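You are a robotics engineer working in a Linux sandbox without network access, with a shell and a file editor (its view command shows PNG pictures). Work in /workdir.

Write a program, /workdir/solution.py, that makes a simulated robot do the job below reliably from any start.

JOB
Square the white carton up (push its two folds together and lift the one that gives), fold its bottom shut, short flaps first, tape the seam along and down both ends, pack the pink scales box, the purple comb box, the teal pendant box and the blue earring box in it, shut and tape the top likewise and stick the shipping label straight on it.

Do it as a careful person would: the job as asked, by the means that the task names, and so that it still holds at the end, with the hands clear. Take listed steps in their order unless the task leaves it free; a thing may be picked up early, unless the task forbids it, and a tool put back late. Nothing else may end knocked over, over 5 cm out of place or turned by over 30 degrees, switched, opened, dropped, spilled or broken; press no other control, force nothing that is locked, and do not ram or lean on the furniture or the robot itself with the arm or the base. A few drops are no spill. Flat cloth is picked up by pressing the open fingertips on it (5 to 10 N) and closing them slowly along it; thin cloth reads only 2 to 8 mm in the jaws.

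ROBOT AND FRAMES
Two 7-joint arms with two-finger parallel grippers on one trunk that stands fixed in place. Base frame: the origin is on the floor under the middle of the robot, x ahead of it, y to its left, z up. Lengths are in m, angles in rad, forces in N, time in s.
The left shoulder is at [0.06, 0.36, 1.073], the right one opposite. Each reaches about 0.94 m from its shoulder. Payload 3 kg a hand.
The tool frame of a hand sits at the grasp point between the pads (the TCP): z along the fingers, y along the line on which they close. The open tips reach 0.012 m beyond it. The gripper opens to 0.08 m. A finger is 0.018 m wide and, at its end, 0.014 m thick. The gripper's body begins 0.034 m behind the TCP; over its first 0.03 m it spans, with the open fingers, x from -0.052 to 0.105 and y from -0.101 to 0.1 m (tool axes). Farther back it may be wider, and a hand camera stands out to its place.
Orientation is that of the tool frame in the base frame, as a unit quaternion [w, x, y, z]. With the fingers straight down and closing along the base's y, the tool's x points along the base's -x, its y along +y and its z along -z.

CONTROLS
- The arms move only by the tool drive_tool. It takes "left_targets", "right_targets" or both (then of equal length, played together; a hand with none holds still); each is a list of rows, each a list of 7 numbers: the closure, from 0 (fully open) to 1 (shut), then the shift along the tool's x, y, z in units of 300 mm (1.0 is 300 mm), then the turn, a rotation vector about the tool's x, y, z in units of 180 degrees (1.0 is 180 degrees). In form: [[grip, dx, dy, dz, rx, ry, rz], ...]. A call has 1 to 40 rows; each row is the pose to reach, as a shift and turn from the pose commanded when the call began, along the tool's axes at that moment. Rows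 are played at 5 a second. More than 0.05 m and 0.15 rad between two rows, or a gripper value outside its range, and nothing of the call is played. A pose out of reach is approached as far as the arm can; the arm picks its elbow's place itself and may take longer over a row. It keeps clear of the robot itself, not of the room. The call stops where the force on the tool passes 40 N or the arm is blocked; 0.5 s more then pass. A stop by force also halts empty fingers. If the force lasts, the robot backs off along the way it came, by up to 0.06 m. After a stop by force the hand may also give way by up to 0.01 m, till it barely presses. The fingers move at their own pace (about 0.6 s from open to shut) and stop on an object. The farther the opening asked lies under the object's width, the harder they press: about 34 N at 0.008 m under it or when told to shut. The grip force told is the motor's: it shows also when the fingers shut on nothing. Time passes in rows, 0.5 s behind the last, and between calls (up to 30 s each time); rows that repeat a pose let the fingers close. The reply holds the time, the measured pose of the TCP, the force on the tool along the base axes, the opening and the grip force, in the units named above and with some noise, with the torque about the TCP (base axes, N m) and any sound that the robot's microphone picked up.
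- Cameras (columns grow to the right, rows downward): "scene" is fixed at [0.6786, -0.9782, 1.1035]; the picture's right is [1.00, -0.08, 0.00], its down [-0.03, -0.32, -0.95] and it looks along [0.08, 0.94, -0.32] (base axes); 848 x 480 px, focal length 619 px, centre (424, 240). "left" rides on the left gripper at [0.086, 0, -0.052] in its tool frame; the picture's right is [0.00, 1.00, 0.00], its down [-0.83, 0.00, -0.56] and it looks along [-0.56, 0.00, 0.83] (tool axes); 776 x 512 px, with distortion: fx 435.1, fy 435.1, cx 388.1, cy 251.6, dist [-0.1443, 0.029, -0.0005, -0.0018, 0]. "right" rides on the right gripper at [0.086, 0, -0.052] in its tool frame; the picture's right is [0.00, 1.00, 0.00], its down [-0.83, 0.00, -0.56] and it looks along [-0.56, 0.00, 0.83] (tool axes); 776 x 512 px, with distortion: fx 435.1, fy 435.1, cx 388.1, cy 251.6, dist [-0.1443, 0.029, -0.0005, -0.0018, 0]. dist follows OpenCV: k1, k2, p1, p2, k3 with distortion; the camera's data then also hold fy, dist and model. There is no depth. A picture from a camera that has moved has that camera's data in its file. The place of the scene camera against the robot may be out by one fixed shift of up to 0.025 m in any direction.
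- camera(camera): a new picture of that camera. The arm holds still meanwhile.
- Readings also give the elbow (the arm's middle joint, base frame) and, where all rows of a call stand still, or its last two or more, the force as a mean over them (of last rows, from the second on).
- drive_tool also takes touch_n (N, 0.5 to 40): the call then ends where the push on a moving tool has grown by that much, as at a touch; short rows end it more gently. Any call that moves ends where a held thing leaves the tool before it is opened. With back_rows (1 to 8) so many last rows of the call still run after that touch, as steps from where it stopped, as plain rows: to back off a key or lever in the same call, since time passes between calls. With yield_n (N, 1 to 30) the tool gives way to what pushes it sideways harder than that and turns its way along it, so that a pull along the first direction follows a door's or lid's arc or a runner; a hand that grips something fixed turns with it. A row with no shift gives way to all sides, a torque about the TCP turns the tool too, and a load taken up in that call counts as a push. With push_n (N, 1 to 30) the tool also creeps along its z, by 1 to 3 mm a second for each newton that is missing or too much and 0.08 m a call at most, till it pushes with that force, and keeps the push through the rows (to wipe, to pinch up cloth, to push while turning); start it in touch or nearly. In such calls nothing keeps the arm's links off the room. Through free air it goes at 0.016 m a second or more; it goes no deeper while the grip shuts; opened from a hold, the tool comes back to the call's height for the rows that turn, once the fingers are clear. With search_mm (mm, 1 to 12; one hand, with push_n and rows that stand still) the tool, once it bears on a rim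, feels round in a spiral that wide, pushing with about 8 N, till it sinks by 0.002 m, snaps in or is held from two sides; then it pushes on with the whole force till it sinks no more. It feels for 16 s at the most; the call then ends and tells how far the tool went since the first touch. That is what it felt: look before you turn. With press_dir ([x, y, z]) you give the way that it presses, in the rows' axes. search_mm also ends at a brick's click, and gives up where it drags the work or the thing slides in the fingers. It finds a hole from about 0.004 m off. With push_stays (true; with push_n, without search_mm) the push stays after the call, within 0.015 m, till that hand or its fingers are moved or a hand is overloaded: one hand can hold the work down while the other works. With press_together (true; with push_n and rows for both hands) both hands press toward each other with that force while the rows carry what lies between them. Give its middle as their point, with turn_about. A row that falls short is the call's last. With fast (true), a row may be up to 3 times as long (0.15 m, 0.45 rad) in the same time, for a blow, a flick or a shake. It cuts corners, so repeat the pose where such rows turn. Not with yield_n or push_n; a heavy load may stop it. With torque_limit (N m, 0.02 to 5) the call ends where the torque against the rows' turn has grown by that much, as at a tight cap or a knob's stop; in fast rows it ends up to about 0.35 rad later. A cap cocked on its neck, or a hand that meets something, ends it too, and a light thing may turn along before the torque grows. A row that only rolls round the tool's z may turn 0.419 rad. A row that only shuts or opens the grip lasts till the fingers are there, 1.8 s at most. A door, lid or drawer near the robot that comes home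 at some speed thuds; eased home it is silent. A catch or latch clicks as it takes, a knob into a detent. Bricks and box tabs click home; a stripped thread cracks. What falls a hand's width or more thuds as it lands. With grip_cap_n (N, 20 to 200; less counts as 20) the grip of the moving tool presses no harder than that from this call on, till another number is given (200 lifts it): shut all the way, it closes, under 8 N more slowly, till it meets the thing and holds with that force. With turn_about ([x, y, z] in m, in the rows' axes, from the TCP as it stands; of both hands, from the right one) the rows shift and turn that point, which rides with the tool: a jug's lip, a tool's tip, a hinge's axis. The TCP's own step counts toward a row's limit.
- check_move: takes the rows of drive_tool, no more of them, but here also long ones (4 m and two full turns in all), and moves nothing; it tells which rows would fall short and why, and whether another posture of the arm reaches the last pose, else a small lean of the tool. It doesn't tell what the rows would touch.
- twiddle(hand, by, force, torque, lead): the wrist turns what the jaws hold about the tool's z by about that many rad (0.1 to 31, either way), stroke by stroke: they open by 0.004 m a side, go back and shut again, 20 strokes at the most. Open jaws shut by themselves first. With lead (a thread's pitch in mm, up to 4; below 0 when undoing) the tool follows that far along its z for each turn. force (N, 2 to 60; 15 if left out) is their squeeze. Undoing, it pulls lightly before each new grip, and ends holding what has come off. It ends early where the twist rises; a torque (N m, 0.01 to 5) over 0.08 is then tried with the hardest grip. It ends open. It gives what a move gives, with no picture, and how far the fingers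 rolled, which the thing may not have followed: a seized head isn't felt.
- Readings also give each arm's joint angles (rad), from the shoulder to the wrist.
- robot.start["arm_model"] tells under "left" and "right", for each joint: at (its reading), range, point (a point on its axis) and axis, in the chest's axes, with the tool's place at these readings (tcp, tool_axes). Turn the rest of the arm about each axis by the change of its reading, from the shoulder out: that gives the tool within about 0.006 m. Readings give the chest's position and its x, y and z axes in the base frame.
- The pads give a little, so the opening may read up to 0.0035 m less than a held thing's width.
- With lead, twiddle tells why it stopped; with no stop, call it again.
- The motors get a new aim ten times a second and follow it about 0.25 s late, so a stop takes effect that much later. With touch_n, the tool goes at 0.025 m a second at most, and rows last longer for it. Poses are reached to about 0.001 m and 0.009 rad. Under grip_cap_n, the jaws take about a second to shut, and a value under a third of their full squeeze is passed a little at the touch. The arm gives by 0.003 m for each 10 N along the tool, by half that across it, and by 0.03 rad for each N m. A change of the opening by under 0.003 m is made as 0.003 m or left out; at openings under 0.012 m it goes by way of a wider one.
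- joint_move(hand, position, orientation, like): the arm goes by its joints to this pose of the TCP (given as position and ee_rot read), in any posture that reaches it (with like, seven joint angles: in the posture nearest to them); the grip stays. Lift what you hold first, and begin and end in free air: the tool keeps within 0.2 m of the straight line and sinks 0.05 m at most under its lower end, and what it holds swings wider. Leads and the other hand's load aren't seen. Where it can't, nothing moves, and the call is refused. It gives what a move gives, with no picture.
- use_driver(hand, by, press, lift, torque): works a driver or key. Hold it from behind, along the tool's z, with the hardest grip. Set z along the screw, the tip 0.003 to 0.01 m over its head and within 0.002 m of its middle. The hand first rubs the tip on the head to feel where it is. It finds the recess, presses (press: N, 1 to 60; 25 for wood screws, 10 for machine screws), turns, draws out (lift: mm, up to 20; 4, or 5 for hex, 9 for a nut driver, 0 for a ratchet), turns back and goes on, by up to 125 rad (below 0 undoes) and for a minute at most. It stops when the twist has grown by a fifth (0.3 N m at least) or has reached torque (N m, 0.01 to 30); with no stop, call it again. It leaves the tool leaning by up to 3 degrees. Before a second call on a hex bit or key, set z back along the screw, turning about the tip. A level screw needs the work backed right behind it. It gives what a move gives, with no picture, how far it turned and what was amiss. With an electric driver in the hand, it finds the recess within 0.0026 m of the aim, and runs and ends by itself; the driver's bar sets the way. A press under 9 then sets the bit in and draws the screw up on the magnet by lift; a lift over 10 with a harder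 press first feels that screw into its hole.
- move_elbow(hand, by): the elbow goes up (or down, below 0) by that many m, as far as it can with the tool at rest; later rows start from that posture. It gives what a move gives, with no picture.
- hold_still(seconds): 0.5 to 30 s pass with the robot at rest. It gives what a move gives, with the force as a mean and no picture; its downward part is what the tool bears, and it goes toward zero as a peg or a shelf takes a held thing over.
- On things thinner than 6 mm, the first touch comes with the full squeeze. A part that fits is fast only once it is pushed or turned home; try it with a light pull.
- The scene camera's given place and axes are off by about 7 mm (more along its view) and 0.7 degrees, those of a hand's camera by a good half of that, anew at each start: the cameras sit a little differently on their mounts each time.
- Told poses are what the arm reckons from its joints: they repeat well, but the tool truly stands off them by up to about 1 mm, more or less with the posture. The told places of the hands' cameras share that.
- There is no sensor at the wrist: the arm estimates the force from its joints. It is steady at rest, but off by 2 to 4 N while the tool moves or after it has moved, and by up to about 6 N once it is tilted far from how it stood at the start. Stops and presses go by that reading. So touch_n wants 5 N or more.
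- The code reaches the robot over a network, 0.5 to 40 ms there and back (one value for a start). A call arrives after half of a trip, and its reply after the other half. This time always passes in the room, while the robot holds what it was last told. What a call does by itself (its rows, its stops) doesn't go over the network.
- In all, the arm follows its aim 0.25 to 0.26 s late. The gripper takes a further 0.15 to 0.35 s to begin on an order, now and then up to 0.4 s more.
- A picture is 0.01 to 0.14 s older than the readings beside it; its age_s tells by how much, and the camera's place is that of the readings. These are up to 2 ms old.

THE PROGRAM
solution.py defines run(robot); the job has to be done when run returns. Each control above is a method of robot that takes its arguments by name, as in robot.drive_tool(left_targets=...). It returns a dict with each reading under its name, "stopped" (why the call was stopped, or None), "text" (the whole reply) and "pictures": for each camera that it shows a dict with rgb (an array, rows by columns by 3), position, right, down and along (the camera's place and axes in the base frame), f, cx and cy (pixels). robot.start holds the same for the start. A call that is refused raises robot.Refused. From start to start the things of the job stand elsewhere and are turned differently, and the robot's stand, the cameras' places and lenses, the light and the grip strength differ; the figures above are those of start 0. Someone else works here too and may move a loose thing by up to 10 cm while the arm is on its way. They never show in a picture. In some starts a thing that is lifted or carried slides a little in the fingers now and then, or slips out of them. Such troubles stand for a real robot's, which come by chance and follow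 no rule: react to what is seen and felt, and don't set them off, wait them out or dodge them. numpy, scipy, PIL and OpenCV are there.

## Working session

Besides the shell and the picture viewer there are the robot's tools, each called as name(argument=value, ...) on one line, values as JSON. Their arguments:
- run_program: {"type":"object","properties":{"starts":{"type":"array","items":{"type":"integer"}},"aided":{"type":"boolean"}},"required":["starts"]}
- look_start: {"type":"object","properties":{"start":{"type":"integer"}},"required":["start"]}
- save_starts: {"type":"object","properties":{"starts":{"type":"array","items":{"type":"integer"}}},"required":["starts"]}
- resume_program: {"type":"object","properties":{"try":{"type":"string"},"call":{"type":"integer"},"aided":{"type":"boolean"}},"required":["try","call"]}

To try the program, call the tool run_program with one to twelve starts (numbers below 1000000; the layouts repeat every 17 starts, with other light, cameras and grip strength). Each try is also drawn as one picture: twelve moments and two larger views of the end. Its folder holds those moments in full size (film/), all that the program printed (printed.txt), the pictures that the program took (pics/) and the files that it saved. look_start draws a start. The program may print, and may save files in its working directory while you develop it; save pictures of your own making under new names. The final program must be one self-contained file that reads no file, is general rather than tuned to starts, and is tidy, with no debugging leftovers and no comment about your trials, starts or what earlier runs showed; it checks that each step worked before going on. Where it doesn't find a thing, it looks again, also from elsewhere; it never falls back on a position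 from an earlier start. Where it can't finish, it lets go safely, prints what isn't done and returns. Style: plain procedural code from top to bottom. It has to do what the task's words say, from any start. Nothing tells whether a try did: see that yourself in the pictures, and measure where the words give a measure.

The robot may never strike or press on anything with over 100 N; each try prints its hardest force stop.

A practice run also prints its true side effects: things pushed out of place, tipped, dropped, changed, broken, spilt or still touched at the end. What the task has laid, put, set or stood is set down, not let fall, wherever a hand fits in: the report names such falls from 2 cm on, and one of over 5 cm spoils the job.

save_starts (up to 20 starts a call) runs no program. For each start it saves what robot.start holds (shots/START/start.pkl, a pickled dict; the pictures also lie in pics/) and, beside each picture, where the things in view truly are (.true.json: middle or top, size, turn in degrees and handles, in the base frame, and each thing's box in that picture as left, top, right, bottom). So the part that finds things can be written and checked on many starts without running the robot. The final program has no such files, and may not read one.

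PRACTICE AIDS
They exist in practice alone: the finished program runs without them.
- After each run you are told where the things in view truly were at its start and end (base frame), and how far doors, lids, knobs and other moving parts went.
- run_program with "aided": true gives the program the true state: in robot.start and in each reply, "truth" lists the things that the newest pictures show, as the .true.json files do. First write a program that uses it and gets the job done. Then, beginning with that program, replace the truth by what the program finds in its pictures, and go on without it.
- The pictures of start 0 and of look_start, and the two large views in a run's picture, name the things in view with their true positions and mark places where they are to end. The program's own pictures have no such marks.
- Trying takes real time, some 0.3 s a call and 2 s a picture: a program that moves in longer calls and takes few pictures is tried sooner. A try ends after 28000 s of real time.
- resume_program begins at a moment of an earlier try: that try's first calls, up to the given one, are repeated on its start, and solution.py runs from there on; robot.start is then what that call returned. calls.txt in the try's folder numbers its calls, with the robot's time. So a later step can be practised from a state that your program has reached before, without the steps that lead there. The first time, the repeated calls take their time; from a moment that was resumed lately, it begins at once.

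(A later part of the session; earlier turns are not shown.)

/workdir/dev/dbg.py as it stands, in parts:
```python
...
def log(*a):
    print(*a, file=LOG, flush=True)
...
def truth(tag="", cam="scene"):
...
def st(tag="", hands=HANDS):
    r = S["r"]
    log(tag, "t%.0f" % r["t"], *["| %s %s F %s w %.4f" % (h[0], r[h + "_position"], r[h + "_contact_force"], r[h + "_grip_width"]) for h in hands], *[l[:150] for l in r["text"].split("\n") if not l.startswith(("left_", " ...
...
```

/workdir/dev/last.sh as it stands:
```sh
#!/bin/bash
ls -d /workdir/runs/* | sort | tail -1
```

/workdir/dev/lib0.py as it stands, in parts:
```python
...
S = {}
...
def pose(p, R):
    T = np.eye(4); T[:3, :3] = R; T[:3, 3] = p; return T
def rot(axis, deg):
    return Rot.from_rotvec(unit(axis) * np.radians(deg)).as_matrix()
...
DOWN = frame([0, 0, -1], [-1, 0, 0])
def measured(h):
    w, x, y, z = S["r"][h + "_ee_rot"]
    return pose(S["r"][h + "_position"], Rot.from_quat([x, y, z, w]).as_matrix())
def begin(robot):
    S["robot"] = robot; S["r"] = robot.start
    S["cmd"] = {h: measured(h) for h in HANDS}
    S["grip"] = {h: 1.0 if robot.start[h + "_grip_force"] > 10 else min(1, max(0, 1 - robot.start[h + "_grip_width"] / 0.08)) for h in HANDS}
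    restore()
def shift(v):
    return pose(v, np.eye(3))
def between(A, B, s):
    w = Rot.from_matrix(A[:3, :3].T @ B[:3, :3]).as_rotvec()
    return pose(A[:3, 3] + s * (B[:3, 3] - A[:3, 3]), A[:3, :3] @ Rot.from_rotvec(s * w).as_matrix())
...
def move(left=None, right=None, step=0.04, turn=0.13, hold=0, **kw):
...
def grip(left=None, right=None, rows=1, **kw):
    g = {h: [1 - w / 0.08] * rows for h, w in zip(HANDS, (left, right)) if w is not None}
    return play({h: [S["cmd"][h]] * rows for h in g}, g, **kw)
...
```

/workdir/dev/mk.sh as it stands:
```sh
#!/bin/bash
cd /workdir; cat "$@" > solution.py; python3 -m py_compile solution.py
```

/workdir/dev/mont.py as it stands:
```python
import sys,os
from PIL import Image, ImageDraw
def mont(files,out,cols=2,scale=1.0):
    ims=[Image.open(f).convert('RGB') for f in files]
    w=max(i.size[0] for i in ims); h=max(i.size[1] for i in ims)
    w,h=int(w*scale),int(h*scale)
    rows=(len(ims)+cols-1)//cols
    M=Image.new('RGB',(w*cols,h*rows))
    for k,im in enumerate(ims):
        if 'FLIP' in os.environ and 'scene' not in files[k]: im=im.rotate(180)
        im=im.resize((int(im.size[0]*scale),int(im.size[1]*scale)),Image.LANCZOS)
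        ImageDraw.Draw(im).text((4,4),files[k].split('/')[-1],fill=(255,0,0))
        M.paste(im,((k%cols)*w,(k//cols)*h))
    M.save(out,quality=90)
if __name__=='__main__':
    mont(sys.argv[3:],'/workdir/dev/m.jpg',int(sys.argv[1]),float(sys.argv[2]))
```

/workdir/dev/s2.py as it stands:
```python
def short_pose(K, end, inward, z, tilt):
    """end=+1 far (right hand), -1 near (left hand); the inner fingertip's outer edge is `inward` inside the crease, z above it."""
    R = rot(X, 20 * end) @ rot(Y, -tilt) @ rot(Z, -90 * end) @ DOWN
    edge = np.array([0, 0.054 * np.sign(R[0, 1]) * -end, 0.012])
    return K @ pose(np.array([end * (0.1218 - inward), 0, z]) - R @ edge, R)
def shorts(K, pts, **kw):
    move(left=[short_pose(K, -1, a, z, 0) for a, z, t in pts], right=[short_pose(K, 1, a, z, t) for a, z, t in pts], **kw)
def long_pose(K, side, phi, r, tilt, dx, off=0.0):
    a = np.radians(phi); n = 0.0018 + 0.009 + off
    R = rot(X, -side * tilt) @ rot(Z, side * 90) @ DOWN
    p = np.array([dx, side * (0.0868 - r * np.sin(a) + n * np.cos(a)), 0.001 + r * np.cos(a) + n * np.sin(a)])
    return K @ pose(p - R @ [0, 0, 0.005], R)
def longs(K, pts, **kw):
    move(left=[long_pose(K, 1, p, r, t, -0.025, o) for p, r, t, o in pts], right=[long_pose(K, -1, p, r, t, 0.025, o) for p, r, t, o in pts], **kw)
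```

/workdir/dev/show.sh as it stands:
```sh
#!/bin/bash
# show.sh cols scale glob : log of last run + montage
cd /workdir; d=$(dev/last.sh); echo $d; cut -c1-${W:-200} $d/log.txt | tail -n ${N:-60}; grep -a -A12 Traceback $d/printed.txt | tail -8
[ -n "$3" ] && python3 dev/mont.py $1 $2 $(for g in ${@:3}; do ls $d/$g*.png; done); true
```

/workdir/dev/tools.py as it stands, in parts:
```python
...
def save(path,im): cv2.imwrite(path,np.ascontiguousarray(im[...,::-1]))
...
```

View /workdir/dev/m.jpg

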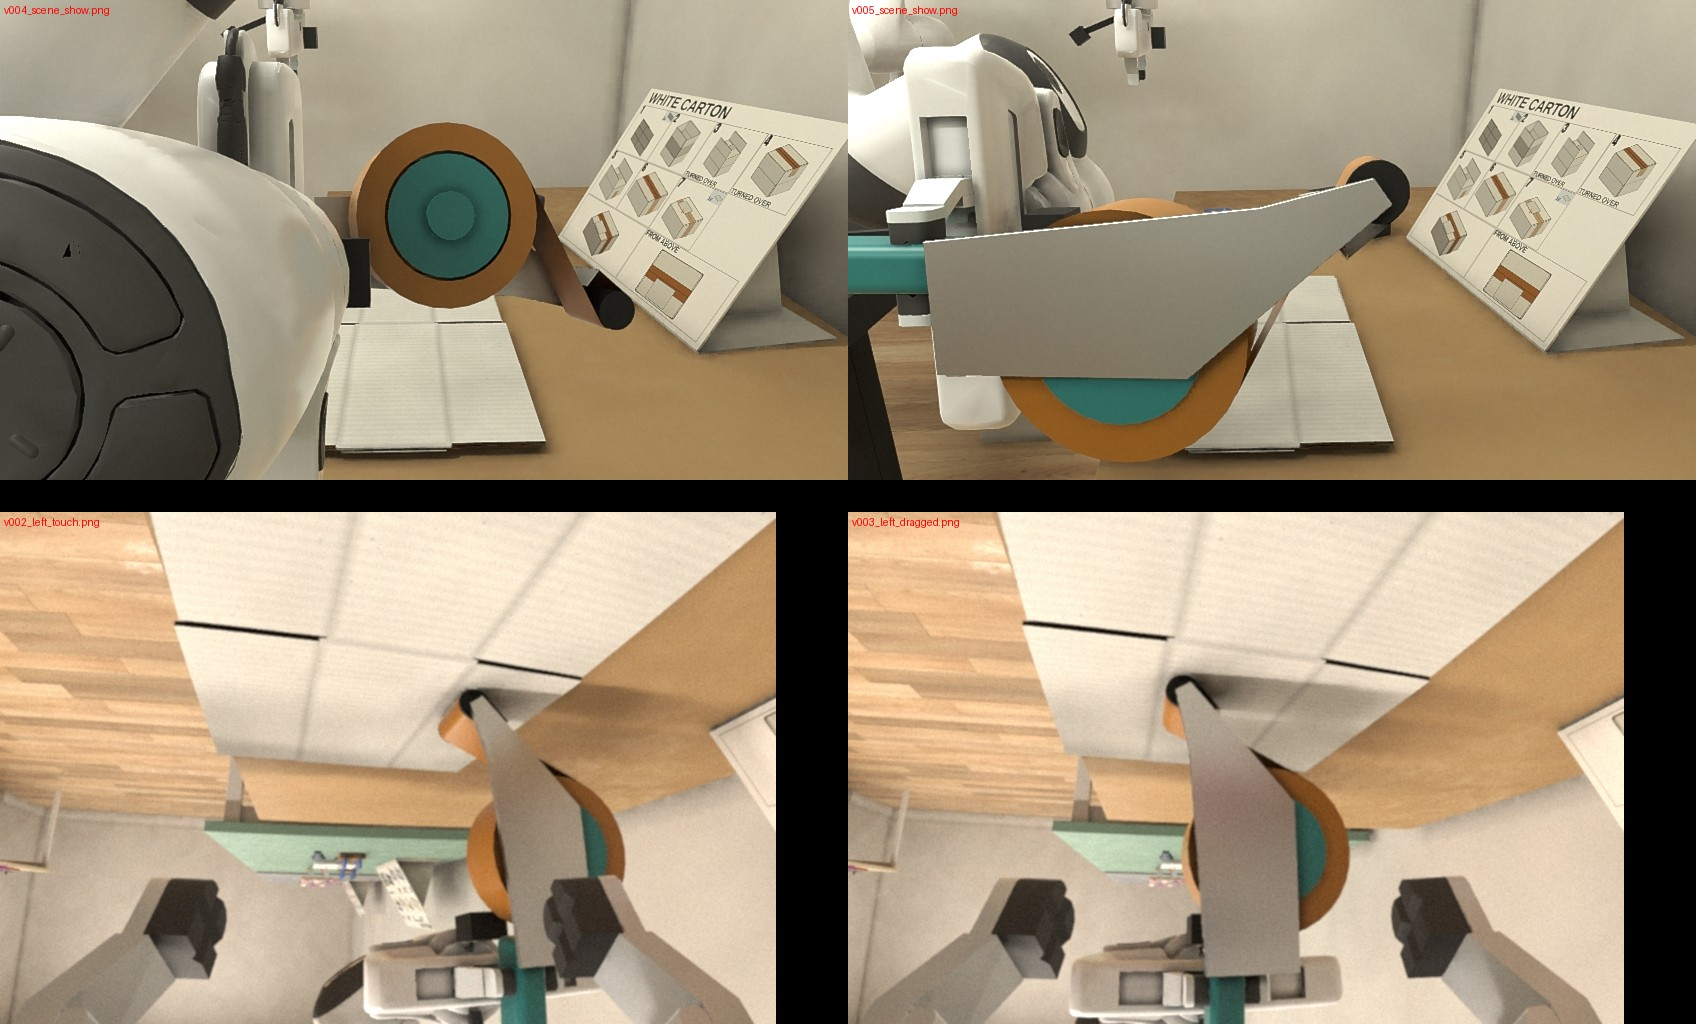

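```bash
cd /workdir; cat > dev/s3.py <<'EOF'
H = pose([-0.050, -0.0165, 0], rot(Y, -7) @ DOWN)
ROLLER = pose([0.1425, -0.0515, 0], np.eye(3))
def gun(K, x, z, a, y=0.0):
    R = np.column_stack([-Z, X, np.cross(Z, -X)]) @ rot(Z, a)
    return K @ pose([x, y, z], R) @ np.linalg.inv(ROLLER) @ H
def roller(K):
    return (np.linalg.inv(K) @ measured("right") @ np.linalg.inv(H) @ ROLLER)[:3, 3].round(4)
def press(K, x, z, b):
    R = rot(Y, -b) @ DOWN
    return K @ pose(np.array([x, 0, z]) - R @ [0.009 * np.sign(b), 0, 0.012], R)
def take_gun(G):
    grip(right=0.05)
    move(right=shift([0, 0, 0.12]) @ G @ H)
    move(right=G @ H, step=0.015, hold=3); st("at", ["right"])
    grip(right=0); st("grip", ["right"])
    move(right=shift([0, 0, 0.15]) @ G @ H, step=0.02, hold=3); st("up", ["right"])
    move(right=pose([0.66, -0.40, 0.98], rot(Z, -80)) @ H); st("turned", ["right"])
EOF
cat > dev/p.py <<'EOF'
def run(robot):
    begin(robot)
    K = pose([0.644, -0.144, 0.9293], rot(Z, 1))
    move(left=shift([0, 0.04, 0.08]) @ S["cmd"]["left"], right=shift([0, -0.1, 0.06]) @ S["cmd"]["right"])
    G = pose([0.734, -0.476, 0.769], rot(Z, 2))
    move(right=shift([0, 0, 0.25]) @ G @ H)
    grip(left=0.05)
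    move(left=press(K, -0.07, 0.09, 25)); truth("above", "left")
    move(left=press(K, -0.07, 0.004, 25), step=0.006, hold=3); st("press"); truth("press")
    move(left=press(K, -0.07, -0.006, 25), step=0.002, hold=3, touch_n=8); st("press"); truth("press")
    take_gun(G)
    move(right=gun(K, 0.16, 0.0, 0, -0.15)); move(right=gun(K, 0.16, -0.05, 0), hold=3); st("ready"); truth("ready")
    move(right=gun(K, 0.125, -0.05, 0), step=0.002, touch_n=6); st("touch"); truth("touch"); log(roller(K))
    x = roller(K)[0] - 0.0005
    move(right=gun(K, x, -0.025, 0), step=0.004, hold=3); st("up"); truth("up"); truth("up", "left")
    move(right=gun(K, x, -0.003, 0), step=0.004, hold=3); st("up"); truth("up")
    c = x - 0.011
    move(right=[gun(K, c + 0.011 * np.cos(a), -0.002 + 0.011 * np.sin(a), np.degrees(a) / 3) for a in np.radians([20, 40, 60, 75, 90])], hold=3); st("edge"); truth("edge")
    move(right=gun(K, 0.07, 0.009, 30), step=0.004, hold=3); st("top"); truth("top"); truth("top", "left")
EOF
dev/mk.sh dev/lib0.py dev/dbg.py dev/s1.py dev/s2.py dev/s3.py dev/p.py
```

```text
(no output)
```

resume_program(try="023_start9", call=90, aided=true)

```text
start 9: the program ran to its end; ended at 191 s after 30 calls; force stops 0; side effects: parcel back bottom is still touched; parcel front bottom is still touched; picture: runs/024_start9/film.png
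truly, at the start (base frame, m): white carton middle [0.725, -0.065, 0.742], turned -90.0 degrees; pink scales box middle [0.586, 0.123, 0.756], turned 176.0 degrees; white carton inside top [0.68, -0.065, 0.828], turned -90.0 degrees; purple comb box middle [0.718, 0.169, 0.752], turned 80.0 degrees; teal pendant box middle [0.59, 0.364, 0.754], turned -85.0 degrees; blue earring box middle [0.723, 0.354, 0.755], turned 147.0 degrees; shipping label middle [0.83, 0.17, 0.815], turned -90.0 degrees; white carton back bottom flap middle [0.631, -0.235, 0.752], turned to 0.0 degrees (shut 90.0, open 0.0); white carton right bottom flap middle [0.635, -0.27, 0.745], turned to -0.0 degrees (shut 90.0, open 0.0); white carton front bottom flap middle [0.631, -0.065, 0.742], turned to 0.0 degrees (shut 90.0, open 0.0); white carton left bottom flap middle [0.635, -0.03, 0.749], turned to 0.0 degrees (shut 90.0, open 0.0); white carton back wall middle [0.725, -0.235, 0.752], turned to 178.0 degrees (shut 90.0, open 0.0); white carton right wall middle [0.725, -0.271, 0.745], turned to 2.0 degrees (shut 90.0, open 0.0); white carton left wall middle [0.725, -0.03, 0.749], turned to 2.0 degrees (shut 90.0, open 0.0); white carton back top flap middle [0.819, -0.235, 0.752], turned to 0.0 degrees (shut 90.0, open 0.0); white carton right top flap middle [0.815, -0.27, 0.745], turned to -0.0 degrees (shut 90.0, open 0.0)
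truly, at the end (base frame, m): white carton middle [0.641, -0.058, 0.876], turned -179.0 degrees; pink scales box middle [0.586, 0.123, 0.756], turned 176.0 degrees; white carton inside top [0.642, -0.145, 0.921], turned -179.0 degrees; purple comb box middle [0.718, 0.169, 0.752], turned 80.0 degrees; teal pendant box middle [0.59, 0.364, 0.754], turned -85.0 degrees; blue earring box middle [0.723, 0.354, 0.755], turned 147.0 degrees; shipping label middle [0.83, 0.17, 0.815], turned -90.0 degrees; white carton right bottom flap middle [0.565, -0.145, 0.921], turned to 92.8 degrees (shut 90.0, open 0.0); white carton front bottom flap middle [0.642, -0.101, 0.929], turned to 87.0 degrees (shut 90.0, open 0.0); white carton back bottom flap middle [0.646, -0.189, 0.93], turned to 86.6 degrees (shut 90.0, open 0.0); white carton right wall middle [0.522, -0.147, 0.876], turned to 91.0 degrees (shut 90.0, open 0.0); white carton back wall middle [0.647, -0.232, 0.876], turned to 89.0 degrees (shut 90.0, open 0.0); white carton left bottom flap middle [0.723, -0.145, 0.921], turned to 92.8 degrees (shut 90.0, open 0.0); white carton right top flap middle [0.522, -0.147, 0.787], turned to 0.0 degrees (shut 90.0, open 0.0); white carton back top flap middle [0.647, -0.231, 0.783], turned to 1.1 degrees (shut 90.0, open 0.0); white carton left wall middle [0.766, -0.143, 0.876], turned to 91.0 degrees (shut 90.0, open 0.0)
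truly, parts that move: white carton back bottom flap turns from 90 (shut) to 0 (open) degrees: 0 at the start, -1.7 to 90.9 on the way, 86.6 at the end; white carton right bottom flap turns from 90 (shut) to 0 (open) degrees: -0 at the start, -0 to 159.7 on the way, 92.8 at the end; white carton front bottom flap turns from 90 (shut) to 0 (open) degrees: 0 at the start, -1.5 to 90.8 on the way, 87 at the end; white carton left bottom flap turns from 90 (shut) to 0 (open) degrees: 0 at the start, 0 to 160.3 on the way, 92.8 at the end; white carton back wall turns from 90 (shut) to 0 (open) degrees: 178 at the start, 88.2 to 178 on the way, 89 at the end; white carton right wall turns from 90 (shut) to 0 (open) degrees: 2 at the start, 2 to 91.8 on the way, 91 at the end; white carton left wall turns from 90 (shut) to 0 (open) degrees: 2 at the start, 2 to 91.8 on the way, 91 at the end; white carton back top flap turns from 90 (shut) to 0 (open) degrees: 0 at the start, 0 to 1.1 on the way, 1.1 at the end
```

```bash
cd /workdir; N=40 W=220 dev/show.sh 3 0.7 v003 v00[5-9] v01
```

```text
/workdir/runs/024_start9
restored 142.5 142.5
  #1 above [0.641, -0.057, 0.876] yaw -179.0 tilt 90 Bb=52.8 fb=52.6 lb=92.8 lw=91.1 rb=92.8 gun [0.734, -0.476, 0.769] 2.0 0
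press t156 | l [0.5767, -0.1455, 0.9516] F [-0.6, 1.6, 5.8] w 0.0497 | r [0.6842, -0.494, 1.0176] F [2.1, -0.4, 1.0] w 0.0799
  #2 press [0.641, -0.057, 0.876] yaw -179.0 tilt 90 Bb=82.3 Bt=0.5 fb=82.6 lb=92.8 rb=92.8 
press t158 | l [0.5766, -0.1461, 0.9436] F [0.2, -0.1, 7.6] w 0.0496 | r [0.6841, -0.4941, 1.0177] F [1.8, -0.6, 0.9] w 0.0799
  #3 press [0.641, -0.058, 0.876] yaw -179.0 tilt 90 Bb=89.8 Bt=0.8 fb=90.0 lb=92.8 rb=92.8 
at t164 | r [0.6838, -0.4935, 0.7673] F [1.2, -1.0, 1.3] w 0.0500
grip t166 | r [0.6836, -0.4935, 0.7675] F [-0.8, 0.0, 3.9] w 0.0220
up t168 | r [0.684, -0.4944, 0.9176] F [-0.6, -0.4, -3.1] w 0.0220
   STOP ['stopped in row 5 (right hand): the held thing left the tool; the commanded pose is now the measured one']
turned t170 | r [0.6641, -0.4372, 0.942] F [0.8, -0.5, 2.0] w 0.0000 heard: thud stopped in row 5 (right hand): the held thing left the tool; the commanded pose is now the measured one
ready t176 | l [0.5766, -0.1466, 0.9466] F [0.4, 2.2, 5.5] w 0.0500 | r [0.839, -0.1409, 1.0721] F [0.4, -1.8, 0.5] w 0.0000
  #4 ready [0.641, -0.058, 0.876] yaw -179.0 tilt 90 Bb=86.7 Bt=1.0 fb=87.1 lb=92.8 rb=92.8 
touch t180 | l [0.5766, -0.1468, 0.9466] F [0.6, 1.8, 5.3] w 0.0500 | r [0.8045, -0.1414, 1.0721] F [0.1, -2.2, -0.1] w 0.0000
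  #5 touch [0.641, -0.058, 0.876] yaw -179.0 tilt 90 Bb=86.7 Bt=1.1 fb=87.1 lb=92.8 rb=92.8 
[ 0.1249 -0.0003 -0.0496]
up t182 | l [0.5766, -0.1468, 0.9466] F [0.7, 1.6, 5.3] w 0.0500 | r [0.8034, -0.1412, 1.0971] F [1.1, -2.7, -0.2] w 0.0000
  #6 up [0.641, -0.058, 0.876] yaw -179.0 tilt 90 Bb=86.7 Bt=1.1 fb=87.1 lb=92.8 rb=92.8 
  #7 up [0.641, -0.058, 0.876] yaw -179.0 tilt 90 Bb=86.7 Bt=1.1 fb=87.1 lb=92.8 lw=91.0 rb=92.8 
up t185 | l [0.5766, -0.1468, 0.9466] F [0.7, 1.5, 5.4] w 0.0500 | r [0.8032, -0.1417, 1.1191] F [0.8, -2.0, 0.0] w 0.0000
  #8 up [0.641, -0.058, 0.876] yaw -179.0 tilt 90 Bb=86.7 Bt=1.1 fb=87.1 lb=92.8 lw=91.0 rb=92.8 
edge t187 | l [0.5766, -0.1467, 0.9467] F [-0.2, 1.2, 6.0] w 0.0500 | r [0.6912, -0.1436, 1.1224] F [0.4, -2.7, 0.9] w 0.0000
  #9 edge [0.641, -0.058, 0.876] yaw -179.0 tilt 90 Bb=86.6 Bt=1.1 fb=87.0 lb=92.8 lw=91.0 rb=92.8 gun [0.723, -0.498, 0.769] -10.0 0
top t191 | l [0.5766, -0.1468, 0.9467] F [-0.1, 1.2, 5.9] w 0.0500 | r [0.6482, -0.1444, 1.1222] F [1.0, -1.4, 1.2] w 0.0000
  #10 top [0.641, -0.058, 0.876] yaw -179.0 tilt 90 Bb=86.6 Bt=1.1 fb=87.0 lb=92.8 lw=91.0 rb=92.8 gun [0.723, -0.498, 0.769] -10.0 0
  #11 top [0.641, -0.058, 0.876] yaw -179.0 tilt 90 Bb=86.6 Bt=1.1 fb=87.0 lb=92.8 lw=91.0 rb=92.8 gun [0.723, -0.498, 0.769] -10.0 0
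```

View /workdir/dev/m.jpg

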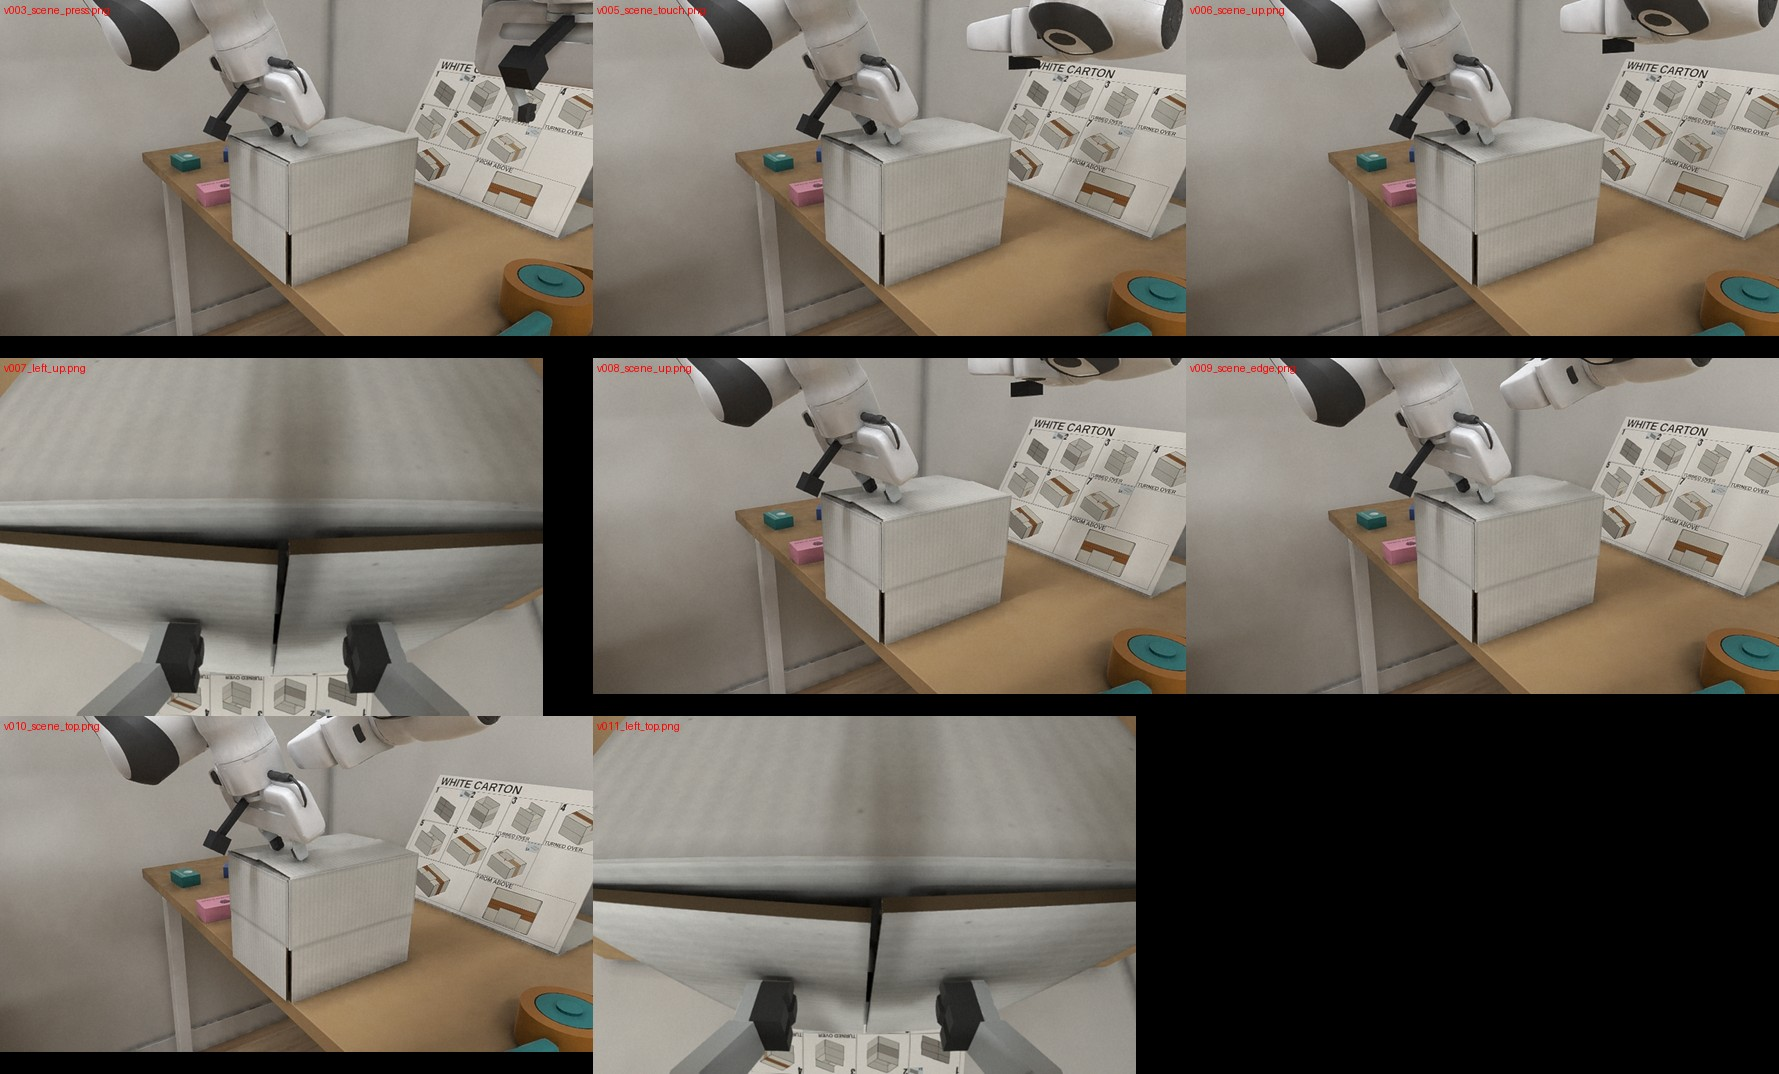

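```bash
cd /workdir; ls runs/024_start9/film runs/024_start9/pics | head -40; cat runs/024_start9/calls.txt | tail -32; cat runs/024_start9/printed.txt | head
```

```text
runs/024_start9/film:
00_107s.png
01_114s.png
02_128s.png
03_135s.png
04_152s.png
05_156s.png
06_168s.png
07_176s.png
08_183s.png
09_185s.png
10_191s.png
11_191s.png

runs/024_start9/pics:
124_left.json
124_left.png
126_scene.json
126_scene.png
128_scene.json
128_scene.png
138_scene.json
138_scene.png
140_scene.json
140_scene.png
142_scene.json
142_scene.png
143_left.json
143_left.png
145_scene.json
145_scene.png
147_scene.json
147_scene.png
149_scene.json
149_scene.png
150_left.json
150_left.png
89 138.9 s camera
90 142.5 s drive_tool
91 143.7 s drive_tool
92 147.2 s drive_tool
93 148.4 s drive_tool
94 152.1 s drive_tool
95 152.1 s camera
96 156.3 s drive_tool
97 156.4 s camera
98 158.5 s drive_tool
99 158.6 s camera
100 159.8 s drive_tool
101 161.1 s drive_tool
102 163.8 s drive_tool
103 165.5 s drive_tool
104 168.4 s drive_tool
105 170.4 s drive_tool
106 173.7 s drive_tool
107 175.7 s drive_tool
108 175.7 s camera
109 179.9 s drive_tool
110 179.9 s camera
111 182.5 s drive_tool
112 182.5 s camera
113 182.6 s camera
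114 185.0 s drive_tool
115 185.0 s camera
116 187.2 s drive_tool
117 187.2 s camera
118 190.6 s drive_tool
119 190.6 s camera
120 190.7 s camera
```

View /workdir/runs/024_start9/film.png

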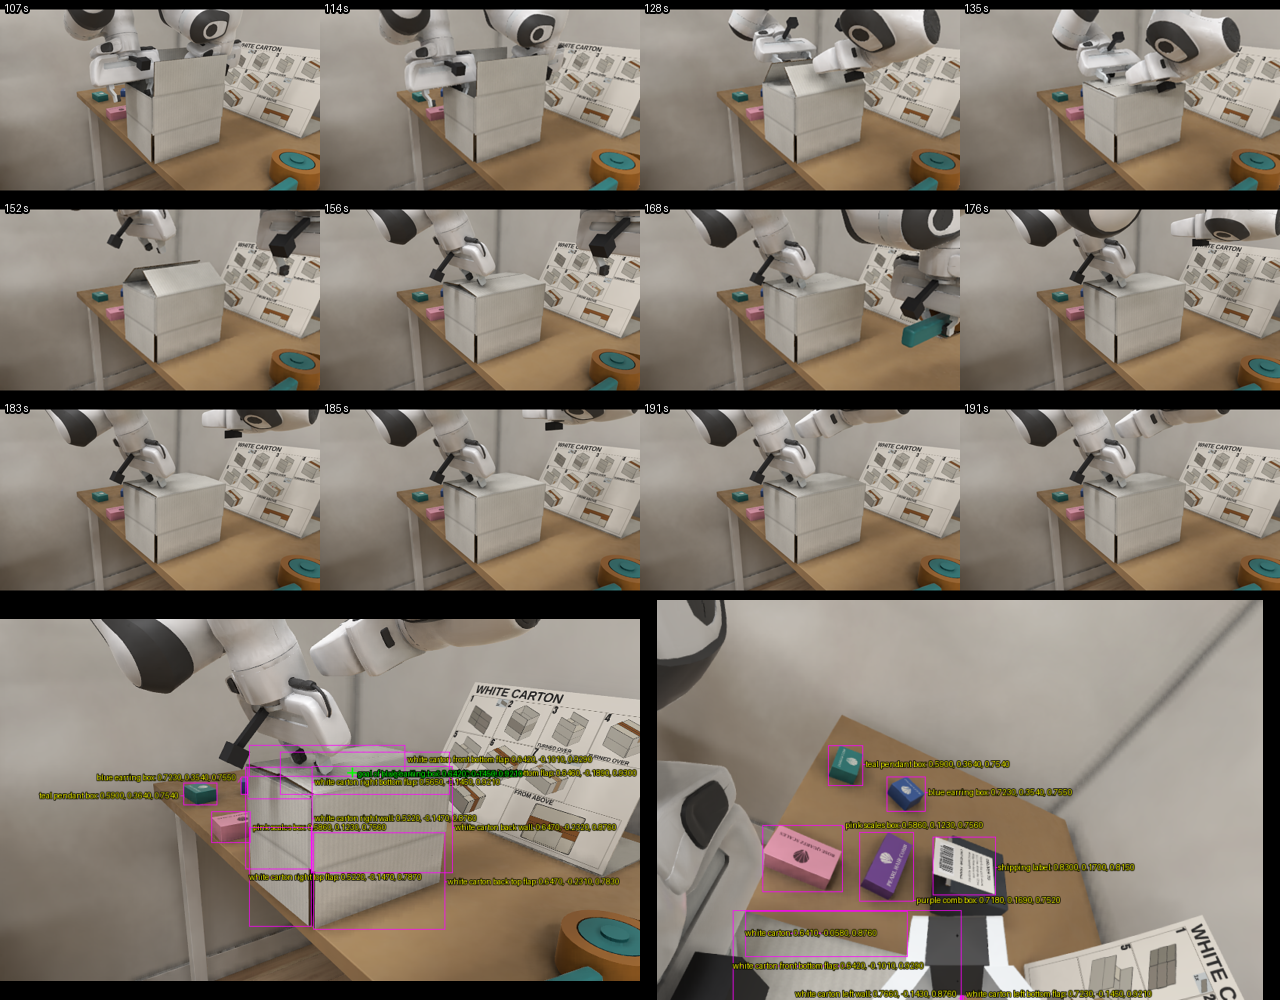

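```bash
cd /workdir; cat > dev/p.py <<'EOF'
def run(robot):
    begin(robot)
    K = pose([0.644, -0.144, 0.9293], rot(Z, 1))
    log(S["r"]["text"]); truth("held", "right")
    A, B = S["cmd"]["right"], pose([0.66, -0.40, 0.98], rot(Z, -80)) @ H
    for s in (0.2, 0.4, 0.6, 0.8, 1):
        move(right=between(A, B, s), turn=0.06, step=0.01); st("turn", ["right"]); log(S["r"]["right_grip_force"]); truth("turn", "right")
        if S["r"]["stopped"]: return
    move(right=gun(K, 0.16, 0.0, 0, -0.15), turn=0.08); move(right=gun(K, 0.16, -0.05, 0), hold=3); st("ready"); truth("ready")
    move(right=gun(K, 0.125, -0.05, 0), step=0.002, touch_n=6); st("touch"); truth("touch"); log(roller(K))
    x = roller(K)[0] - 0.0005
    move(right=gun(K, x, -0.025, 0), step=0.004, hold=3); st("up"); truth("up")
    move(right=gun(K, x, -0.003, 0), step=0.004, hold=3); st("up"); truth("up")
    c = x - 0.011
    move(right=[gun(K, c + 0.011 * np.cos(a), -0.002 + 0.011 * np.sin(a), np.degrees(a) / 6) for a in np.radians([20, 40, 60, 75, 90])], hold=3); st("edge"); truth("edge")
    move(right=gun(K, 0.07, 0.009, 15), step=0.004, hold=3); st("top"); truth("top"); truth("top", "left")
EOF
dev/mk.sh dev/lib0.py dev/dbg.py dev/s1.py dev/s2.py dev/s3.py dev/p.py
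```

```text
(no output)
```

resume_program(try="024_start9", call=104, aided=true)

```text
start 9: the program ran to its end; ended at 199 s after 25 calls; force stops 0; side effects: parcel back bottom is still touched; parcel front bottom is still touched; parcel gun is still touched; picture: runs/025_start9/film.png
truly, at the start (base frame, m): white carton middle [0.725, -0.065, 0.742], turned -90.0 degrees; pink scales box middle [0.586, 0.123, 0.756], turned 176.0 degrees; white carton inside top [0.68, -0.065, 0.828], turned -90.0 degrees; purple comb box middle [0.718, 0.169, 0.752], turned 80.0 degrees; teal pendant box middle [0.59, 0.364, 0.754], turned -85.0 degrees; blue earring box middle [0.723, 0.354, 0.755], turned 147.0 degrees; shipping label middle [0.83, 0.17, 0.815], turned -90.0 degrees; white carton back bottom flap middle [0.631, -0.235, 0.752], turned to 0.0 degrees (shut 90.0, open 0.0); white carton right bottom flap middle [0.635, -0.27, 0.745], turned to -0.0 degrees (shut 90.0, open 0.0); white carton front bottom flap middle [0.631, -0.065, 0.742], turned to 0.0 degrees (shut 90.0, open 0.0); white carton left bottom flap middle [0.635, -0.03, 0.749], turned to 0.0 degrees (shut 90.0, open 0.0); white carton back wall middle [0.725, -0.235, 0.752], turned to 178.0 degrees (shut 90.0, open 0.0); white carton right wall middle [0.725, -0.271, 0.745], turned to 2.0 degrees (shut 90.0, open 0.0); white carton left wall middle [0.725, -0.03, 0.749], turned to 2.0 degrees (shut 90.0, open 0.0); white carton back top flap middle [0.819, -0.235, 0.752], turned to 0.0 degrees (shut 90.0, open 0.0); white carton right top flap middle [0.815, -0.27, 0.745], turned to -0.0 degrees (shut 90.0, open 0.0)
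truly, at the end (base frame, m): white carton middle [0.64, -0.058, 0.876], turned -179.0 degrees; pink scales box middle [0.586, 0.123, 0.756], turned 176.0 degrees; white carton inside top [0.641, -0.145, 0.921], turned -179.0 degrees; teal pendant box middle [0.59, 0.364, 0.754], turned -85.0 degrees; blue earring box middle [0.723, 0.354, 0.755], turned 147.0 degrees; white carton right bottom flap middle [0.564, -0.145, 0.921], turned to 92.8 degrees (shut 90.0, open 0.0); teal tape gun middle [0.728, -0.144, 1.09], turned 1.0 degrees; white carton front bottom flap middle [0.641, -0.101, 0.927], turned to 90.4 degrees (shut 90.0, open 0.0); white carton back bottom flap middle [0.645, -0.189, 0.927], turned to 90.4 degrees (shut 90.0, open 0.0); white carton right wall middle [0.521, -0.146, 0.876], turned to 91.0 degrees (shut 90.0, open 0.0); white carton back wall middle [0.646, -0.232, 0.876], turned to 89.0 degrees (shut 90.0, open 0.0); white carton left bottom flap middle [0.722, -0.145, 0.921], turned to 92.8 degrees (shut 90.0, open 0.0); white carton right top flap middle [0.521, -0.146, 0.787], turned to 0.0 degrees (shut 90.0, open 0.0); white carton back top flap middle [0.646, -0.231, 0.783], turned to 0.7 degrees (shut 90.0, open 0.0); white carton left wall middle [0.765, -0.144, 0.876], turned to 91.0 degrees (shut 90.0, open 0.0)
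truly, parts that move: white carton back bottom flap turns from 90 (shut) to 0 (open) degrees: 0 at the start, 0 to 90.4 on the way, 90.4 at the end; white carton right bottom flap turns from 90 (shut) to 0 (open) degrees: -0 at the start, -0 to 92.8 on the way, 92.8 at the end; white carton front bottom flap turns from 90 (shut) to 0 (open) degrees: 0 at the start, 0 to 90.4 on the way, 90.4 at the end; white carton left bottom flap turns from 90 (shut) to 0 (open) degrees: 0 at the start, 0 to 92.8 on the way, 92.8 at the end; white carton back wall turns from 90 (shut) to 0 (open) degrees: 178 at the start, 88.9 to 178 on the way, 89 at the end; white carton right wall turns from 90 (shut) to 0 (open) degrees: 2 at the start, 2 to 91.1 on the way, 91 at the end; white carton left wall turns from 90 (shut) to 0 (open) degrees: 2 at the start, 2 to 91.1 on the way, 91 at the end; white carton back top flap turns from 90 (shut) to 0 (open) degrees: 0 at the start, 0 to 0.9 on the way, 0.7 at the end
```

```bash
cd /workdir; N=60 W=220 dev/show.sh 3 0.7 v001 v003 v00[6-9] v01
```

```text
/workdir/runs/025_start9
restored 168.4 168.4
t: 168.4
left_position: [0.5768, -0.146, 0.9432]
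left_ee_rot: [0.216, -0.011, 0.976, 0.001]
left_contact_force: [0.6, 1.0, 8.0]
left_mean force: [0.51, 0.94, 8.1]
left_wrist_torque: [0.02, -0.11, 0.18]
left_grip_width: 0.0496
left_grip_force: 0.1
left_joint angles: [0.4, 0.616, 0.499, 1.677, -0.892, 0.785, 1.41]
left_elbow: [0.2671, 0.2301, 1.2892]
right_position: [0.6839, -0.4943, 0.9175]
right_ee_rot: [0.057, -0.016, 0.998, 0.002]
right_contact_force: [-0.6, -0.4, -3.1]
right_mean force: [-0.25, -0.21, -3.03]
right_wrist_torque: [-0.05, 0.32, -0.12]
right_grip_width: 0.022
right_grip_force: 40.6
right_joint angles: [-0.386, 0.414, 0.176, 1.962, -0.065, 0.665, -0.211]
right_elbow: [0.2519, -0.4219, 1.33]
right joints allow a turn about the tool's z of: [2.967, -4.014]
chest position: [-0.0001, 0.0001, 1.0728]
chest axes: [[1.0, 0.0, 0.0], [0.0, 1.0, 0.0], [0.0, 0.0, 1.0]]
  #1 held [0.641, -0.058, 0.876] yaw -179.0 tilt 90 Bb=90.2 Bt=0.7 fb=90.4 lb=92.8 rb=92.8 gun [0.734, -0.475, 0.919] 2.0 0
turn t170 | r [0.6741, -0.4661, 0.9295] F [0.9, -1.4, -2.3] w 0.0220
40.8
  #2 turn [0.641, -0.058, 0.876] yaw -179.0 tilt 90 Bb=90.2 Bt=0.7 fb=90.4 lb=92.8 rb=92.8 gun [0.727, -0.461, 0.931] -14.0 0
turn t172 | r [0.6638, -0.4376, 0.9421] F [0.9, -0.3, -2.8] w 0.0220
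40.7
  #3 turn [0.641, -0.058, 0.876] yaw -179.0 tilt 90 Bb=90.2 Bt=0.7 fb=90.4 lb=92.8 rb=92.8 gun [0.716, -0.448, 0.944] -31.0 0
turn t174 | r [0.6543, -0.41, 0.9547] F [0.9, -0.6, -1.6] w 0.0220
40.8
  #4 turn [0.641, -0.058, 0.876] yaw -179.0 tilt 90 Bb=90.2 Bt=0.7 fb=90.4 lb=92.8 rb=92.8 gun [0.701, -0.435, 0.956] -47.0 0
turn t175 | r [0.6443, -0.381, 0.9669] F [0.2, -0.6, -2.7] w 0.0220
40.2
  #5 turn [0.641, -0.058, 0.876] yaw -179.0 tilt 90 Bb=90.2 Bt=0.7 fb=90.4 lb=92.8 rb=92.8 gun [0.682, -0.418, 0.968] -63.0 0
turn t177 | r [0.6345, -0.3535, 0.9794] F [1.7, -1.2, -3.7] w 0.0220
41.4
  #6 turn [0.641, -0.058, 0.876] yaw -179.0 tilt 90 Bb=90.2 Bt=0.7 fb=90.4 lb=92.8 rb=92.8 gun [0.661, -0.4, 0.981] -80.0 0
ready t184 | l [0.5768, -0.1463, 0.9432] F [-2.2, 2.3, 9.7] w 0.0496 | r [0.8392, -0.1411, 1.0706] F [0.2, -1.6, -4.3] w 0.0220
  #7 ready None yaw None tilt None Bb=90.2 Bt=0.9 fb=90.4 lb=92.8 rb=92.8 gun [0.856, -0.142, 1.02] -127.0 90
touch t188 | l [0.5756, -0.1463, 0.9432] F [-2.8, 1.5, 10.0] w 0.0496 | r [0.8061, -0.142, 1.0713] F [5.7, -1.8, -3.8] w 0.0220 heard: rip
  #8 touch None yaw None tilt None Bb=90.2 Bt=0.8 fb=90.4 lb=92.8 rb=92.8 gun [0.825, -0.143, 1.022] -1.0 90
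[ 0.1323 -0.     -0.0514]
up t190 | l [0.5756, -0.1463, 0.9432] F [-2.3, 1.4, 9.7] w 0.0496 | r [0.8116, -0.1413, 1.0961] F [1.1, -1.2, -3.8] w 0.0220
  #9 up None yaw None tilt None Bb=90.2 Bt=0.8 fb=90.4 lb=92.8 rb=92.8 gun [0.829, -0.142, 1.046] -16.0 90
up t193 | l [0.5756, -0.1463, 0.9432] F [-2.3, 1.4, 9.7] w 0.0496 | r [0.8112, -0.1418, 1.1183] F [1.7, -2.0, -2.9] w 0.0220
  #10 up None yaw None tilt None Bb=90.2 Bt=0.8 fb=90.4 lb=92.8 rb=92.8 gun [0.829, -0.143, 1.068] -29.0 90
edge t195 | l [0.5757, -0.1463, 0.9431] F [-2.3, 1.4, 9.2] w 0.0497 | r [0.7498, -0.1428, 1.133] F [1.3, -2.3, -0.3] w 0.0220
  #11 edge None yaw None tilt None Bb=90.4 Bt=0.7 fb=90.4 lb=92.8 rb=92.8 gun [0.779, -0.144, 1.089] 1.0 90
top t199 | l [0.5757, -0.1462, 0.9431] F [-2.0, 1.3, 9.1] w 0.0497 | r [0.6982, -0.1432, 1.1342] F [1.7, -1.5, 3.2] w 0.0220 heard: rip, rip, rip
  #12 top None yaw None tilt None Bb=90.4 Bt=0.7 fb=90.4 lb=92.8 rb=92.8 gun [0.728, -0.144, 1.09] 1.0 90
  #13 top None yaw None tilt None Bb=90.4 Bt=0.7 fb=90.4 lb=92.8 lw=91.0 rb=92.8 gun [0.728, -0.144, 1.09] 1.0 90
```

View /workdir/dev/m.jpg

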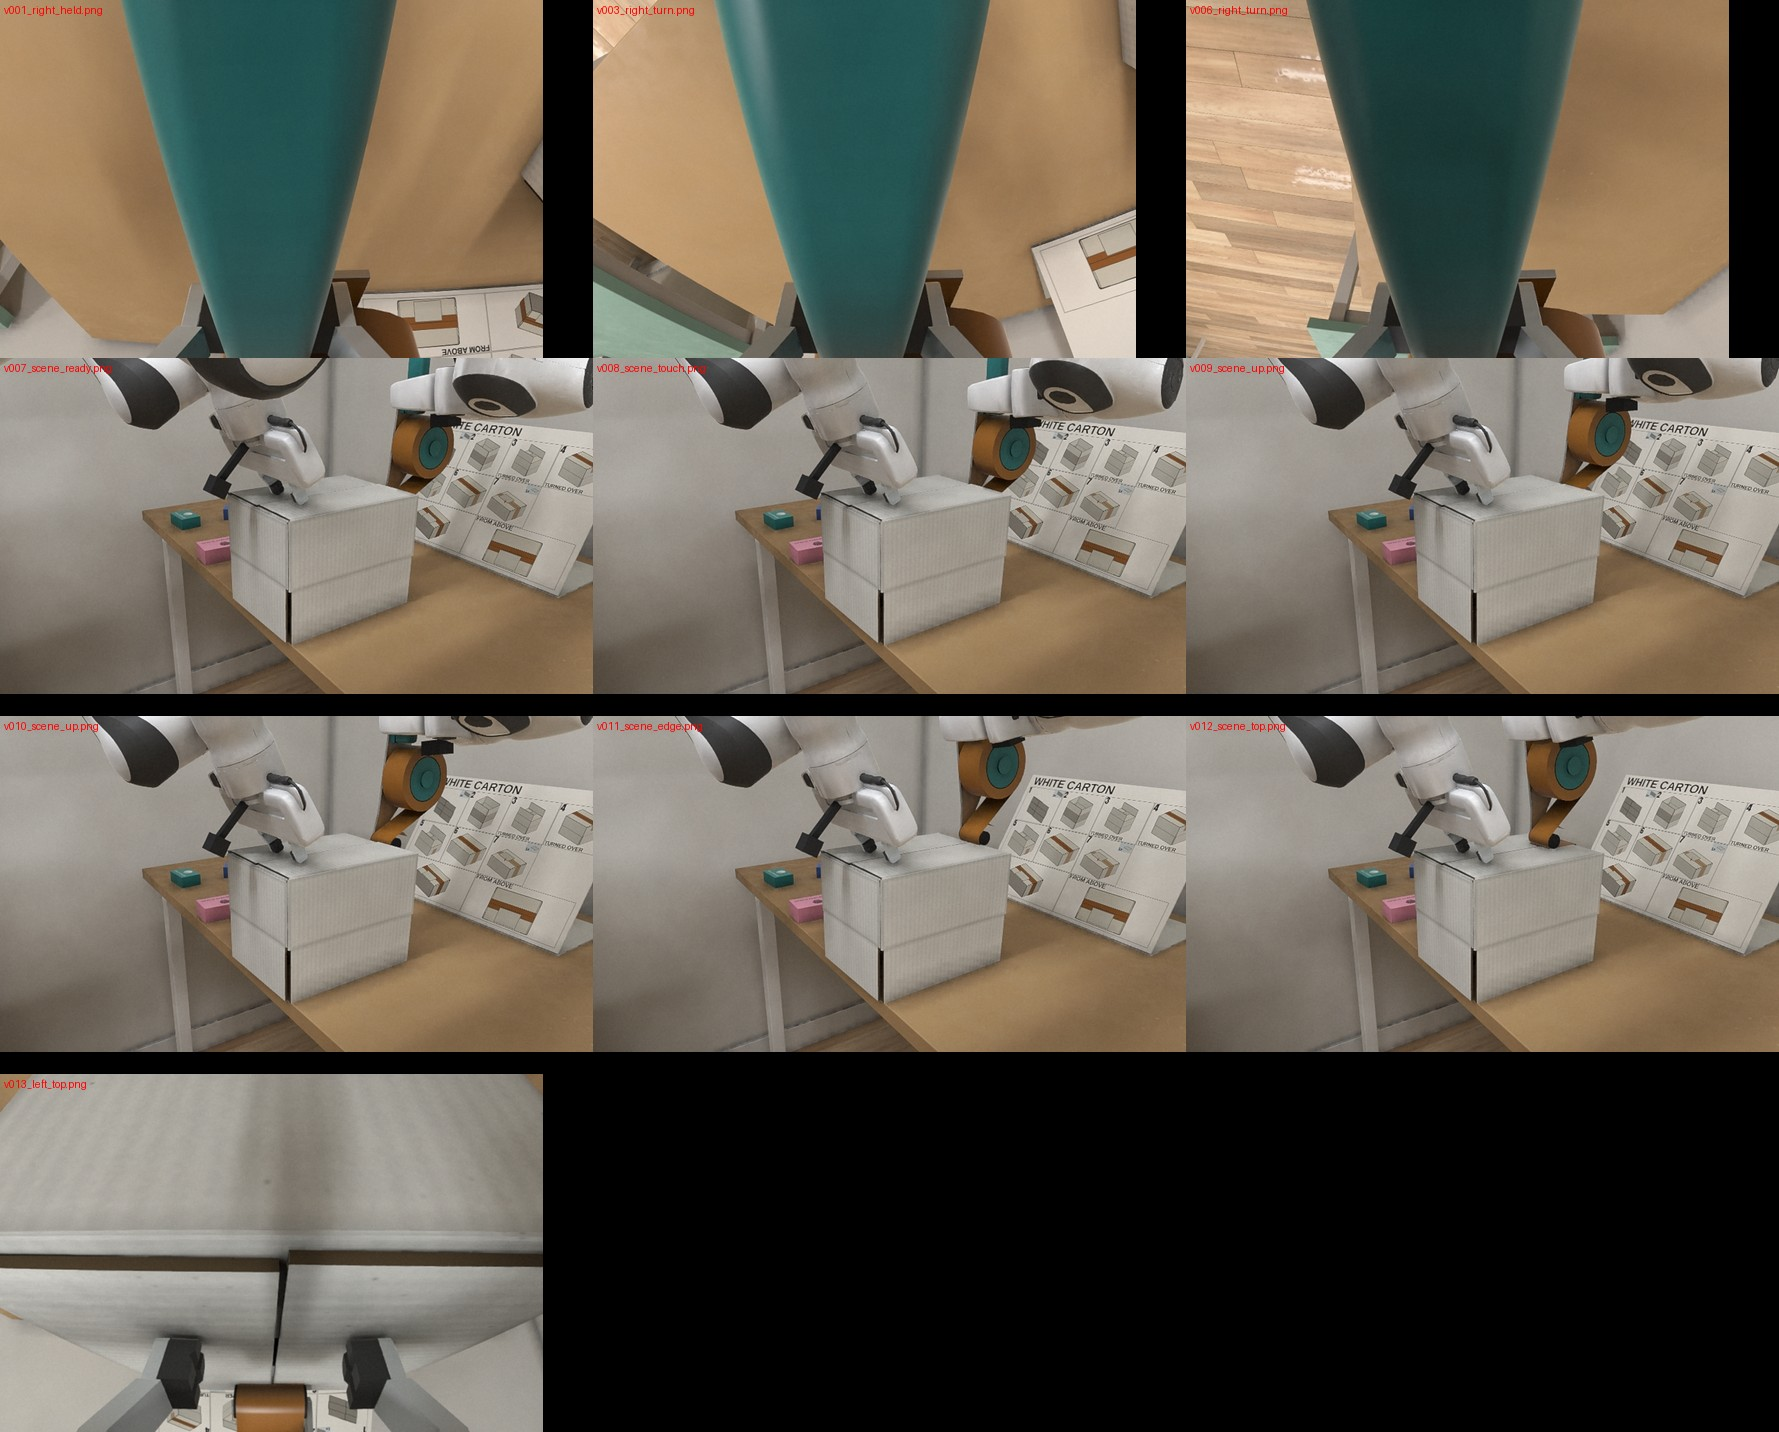

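```bash
cd /workdir
python3 - <<'EOF'
from PIL import Image
im=Image.open('runs/025_start9/v012_scene_top.png').crop((440,90,620,230)).resize((1080,840),Image.LANCZOS); im.save('dev/m.jpg')
EOF
tail -3 runs/025_start9/calls.txt
```

```text
127 198.9 s drive_tool
128 199.0 s camera
129 199.0 s camera
```

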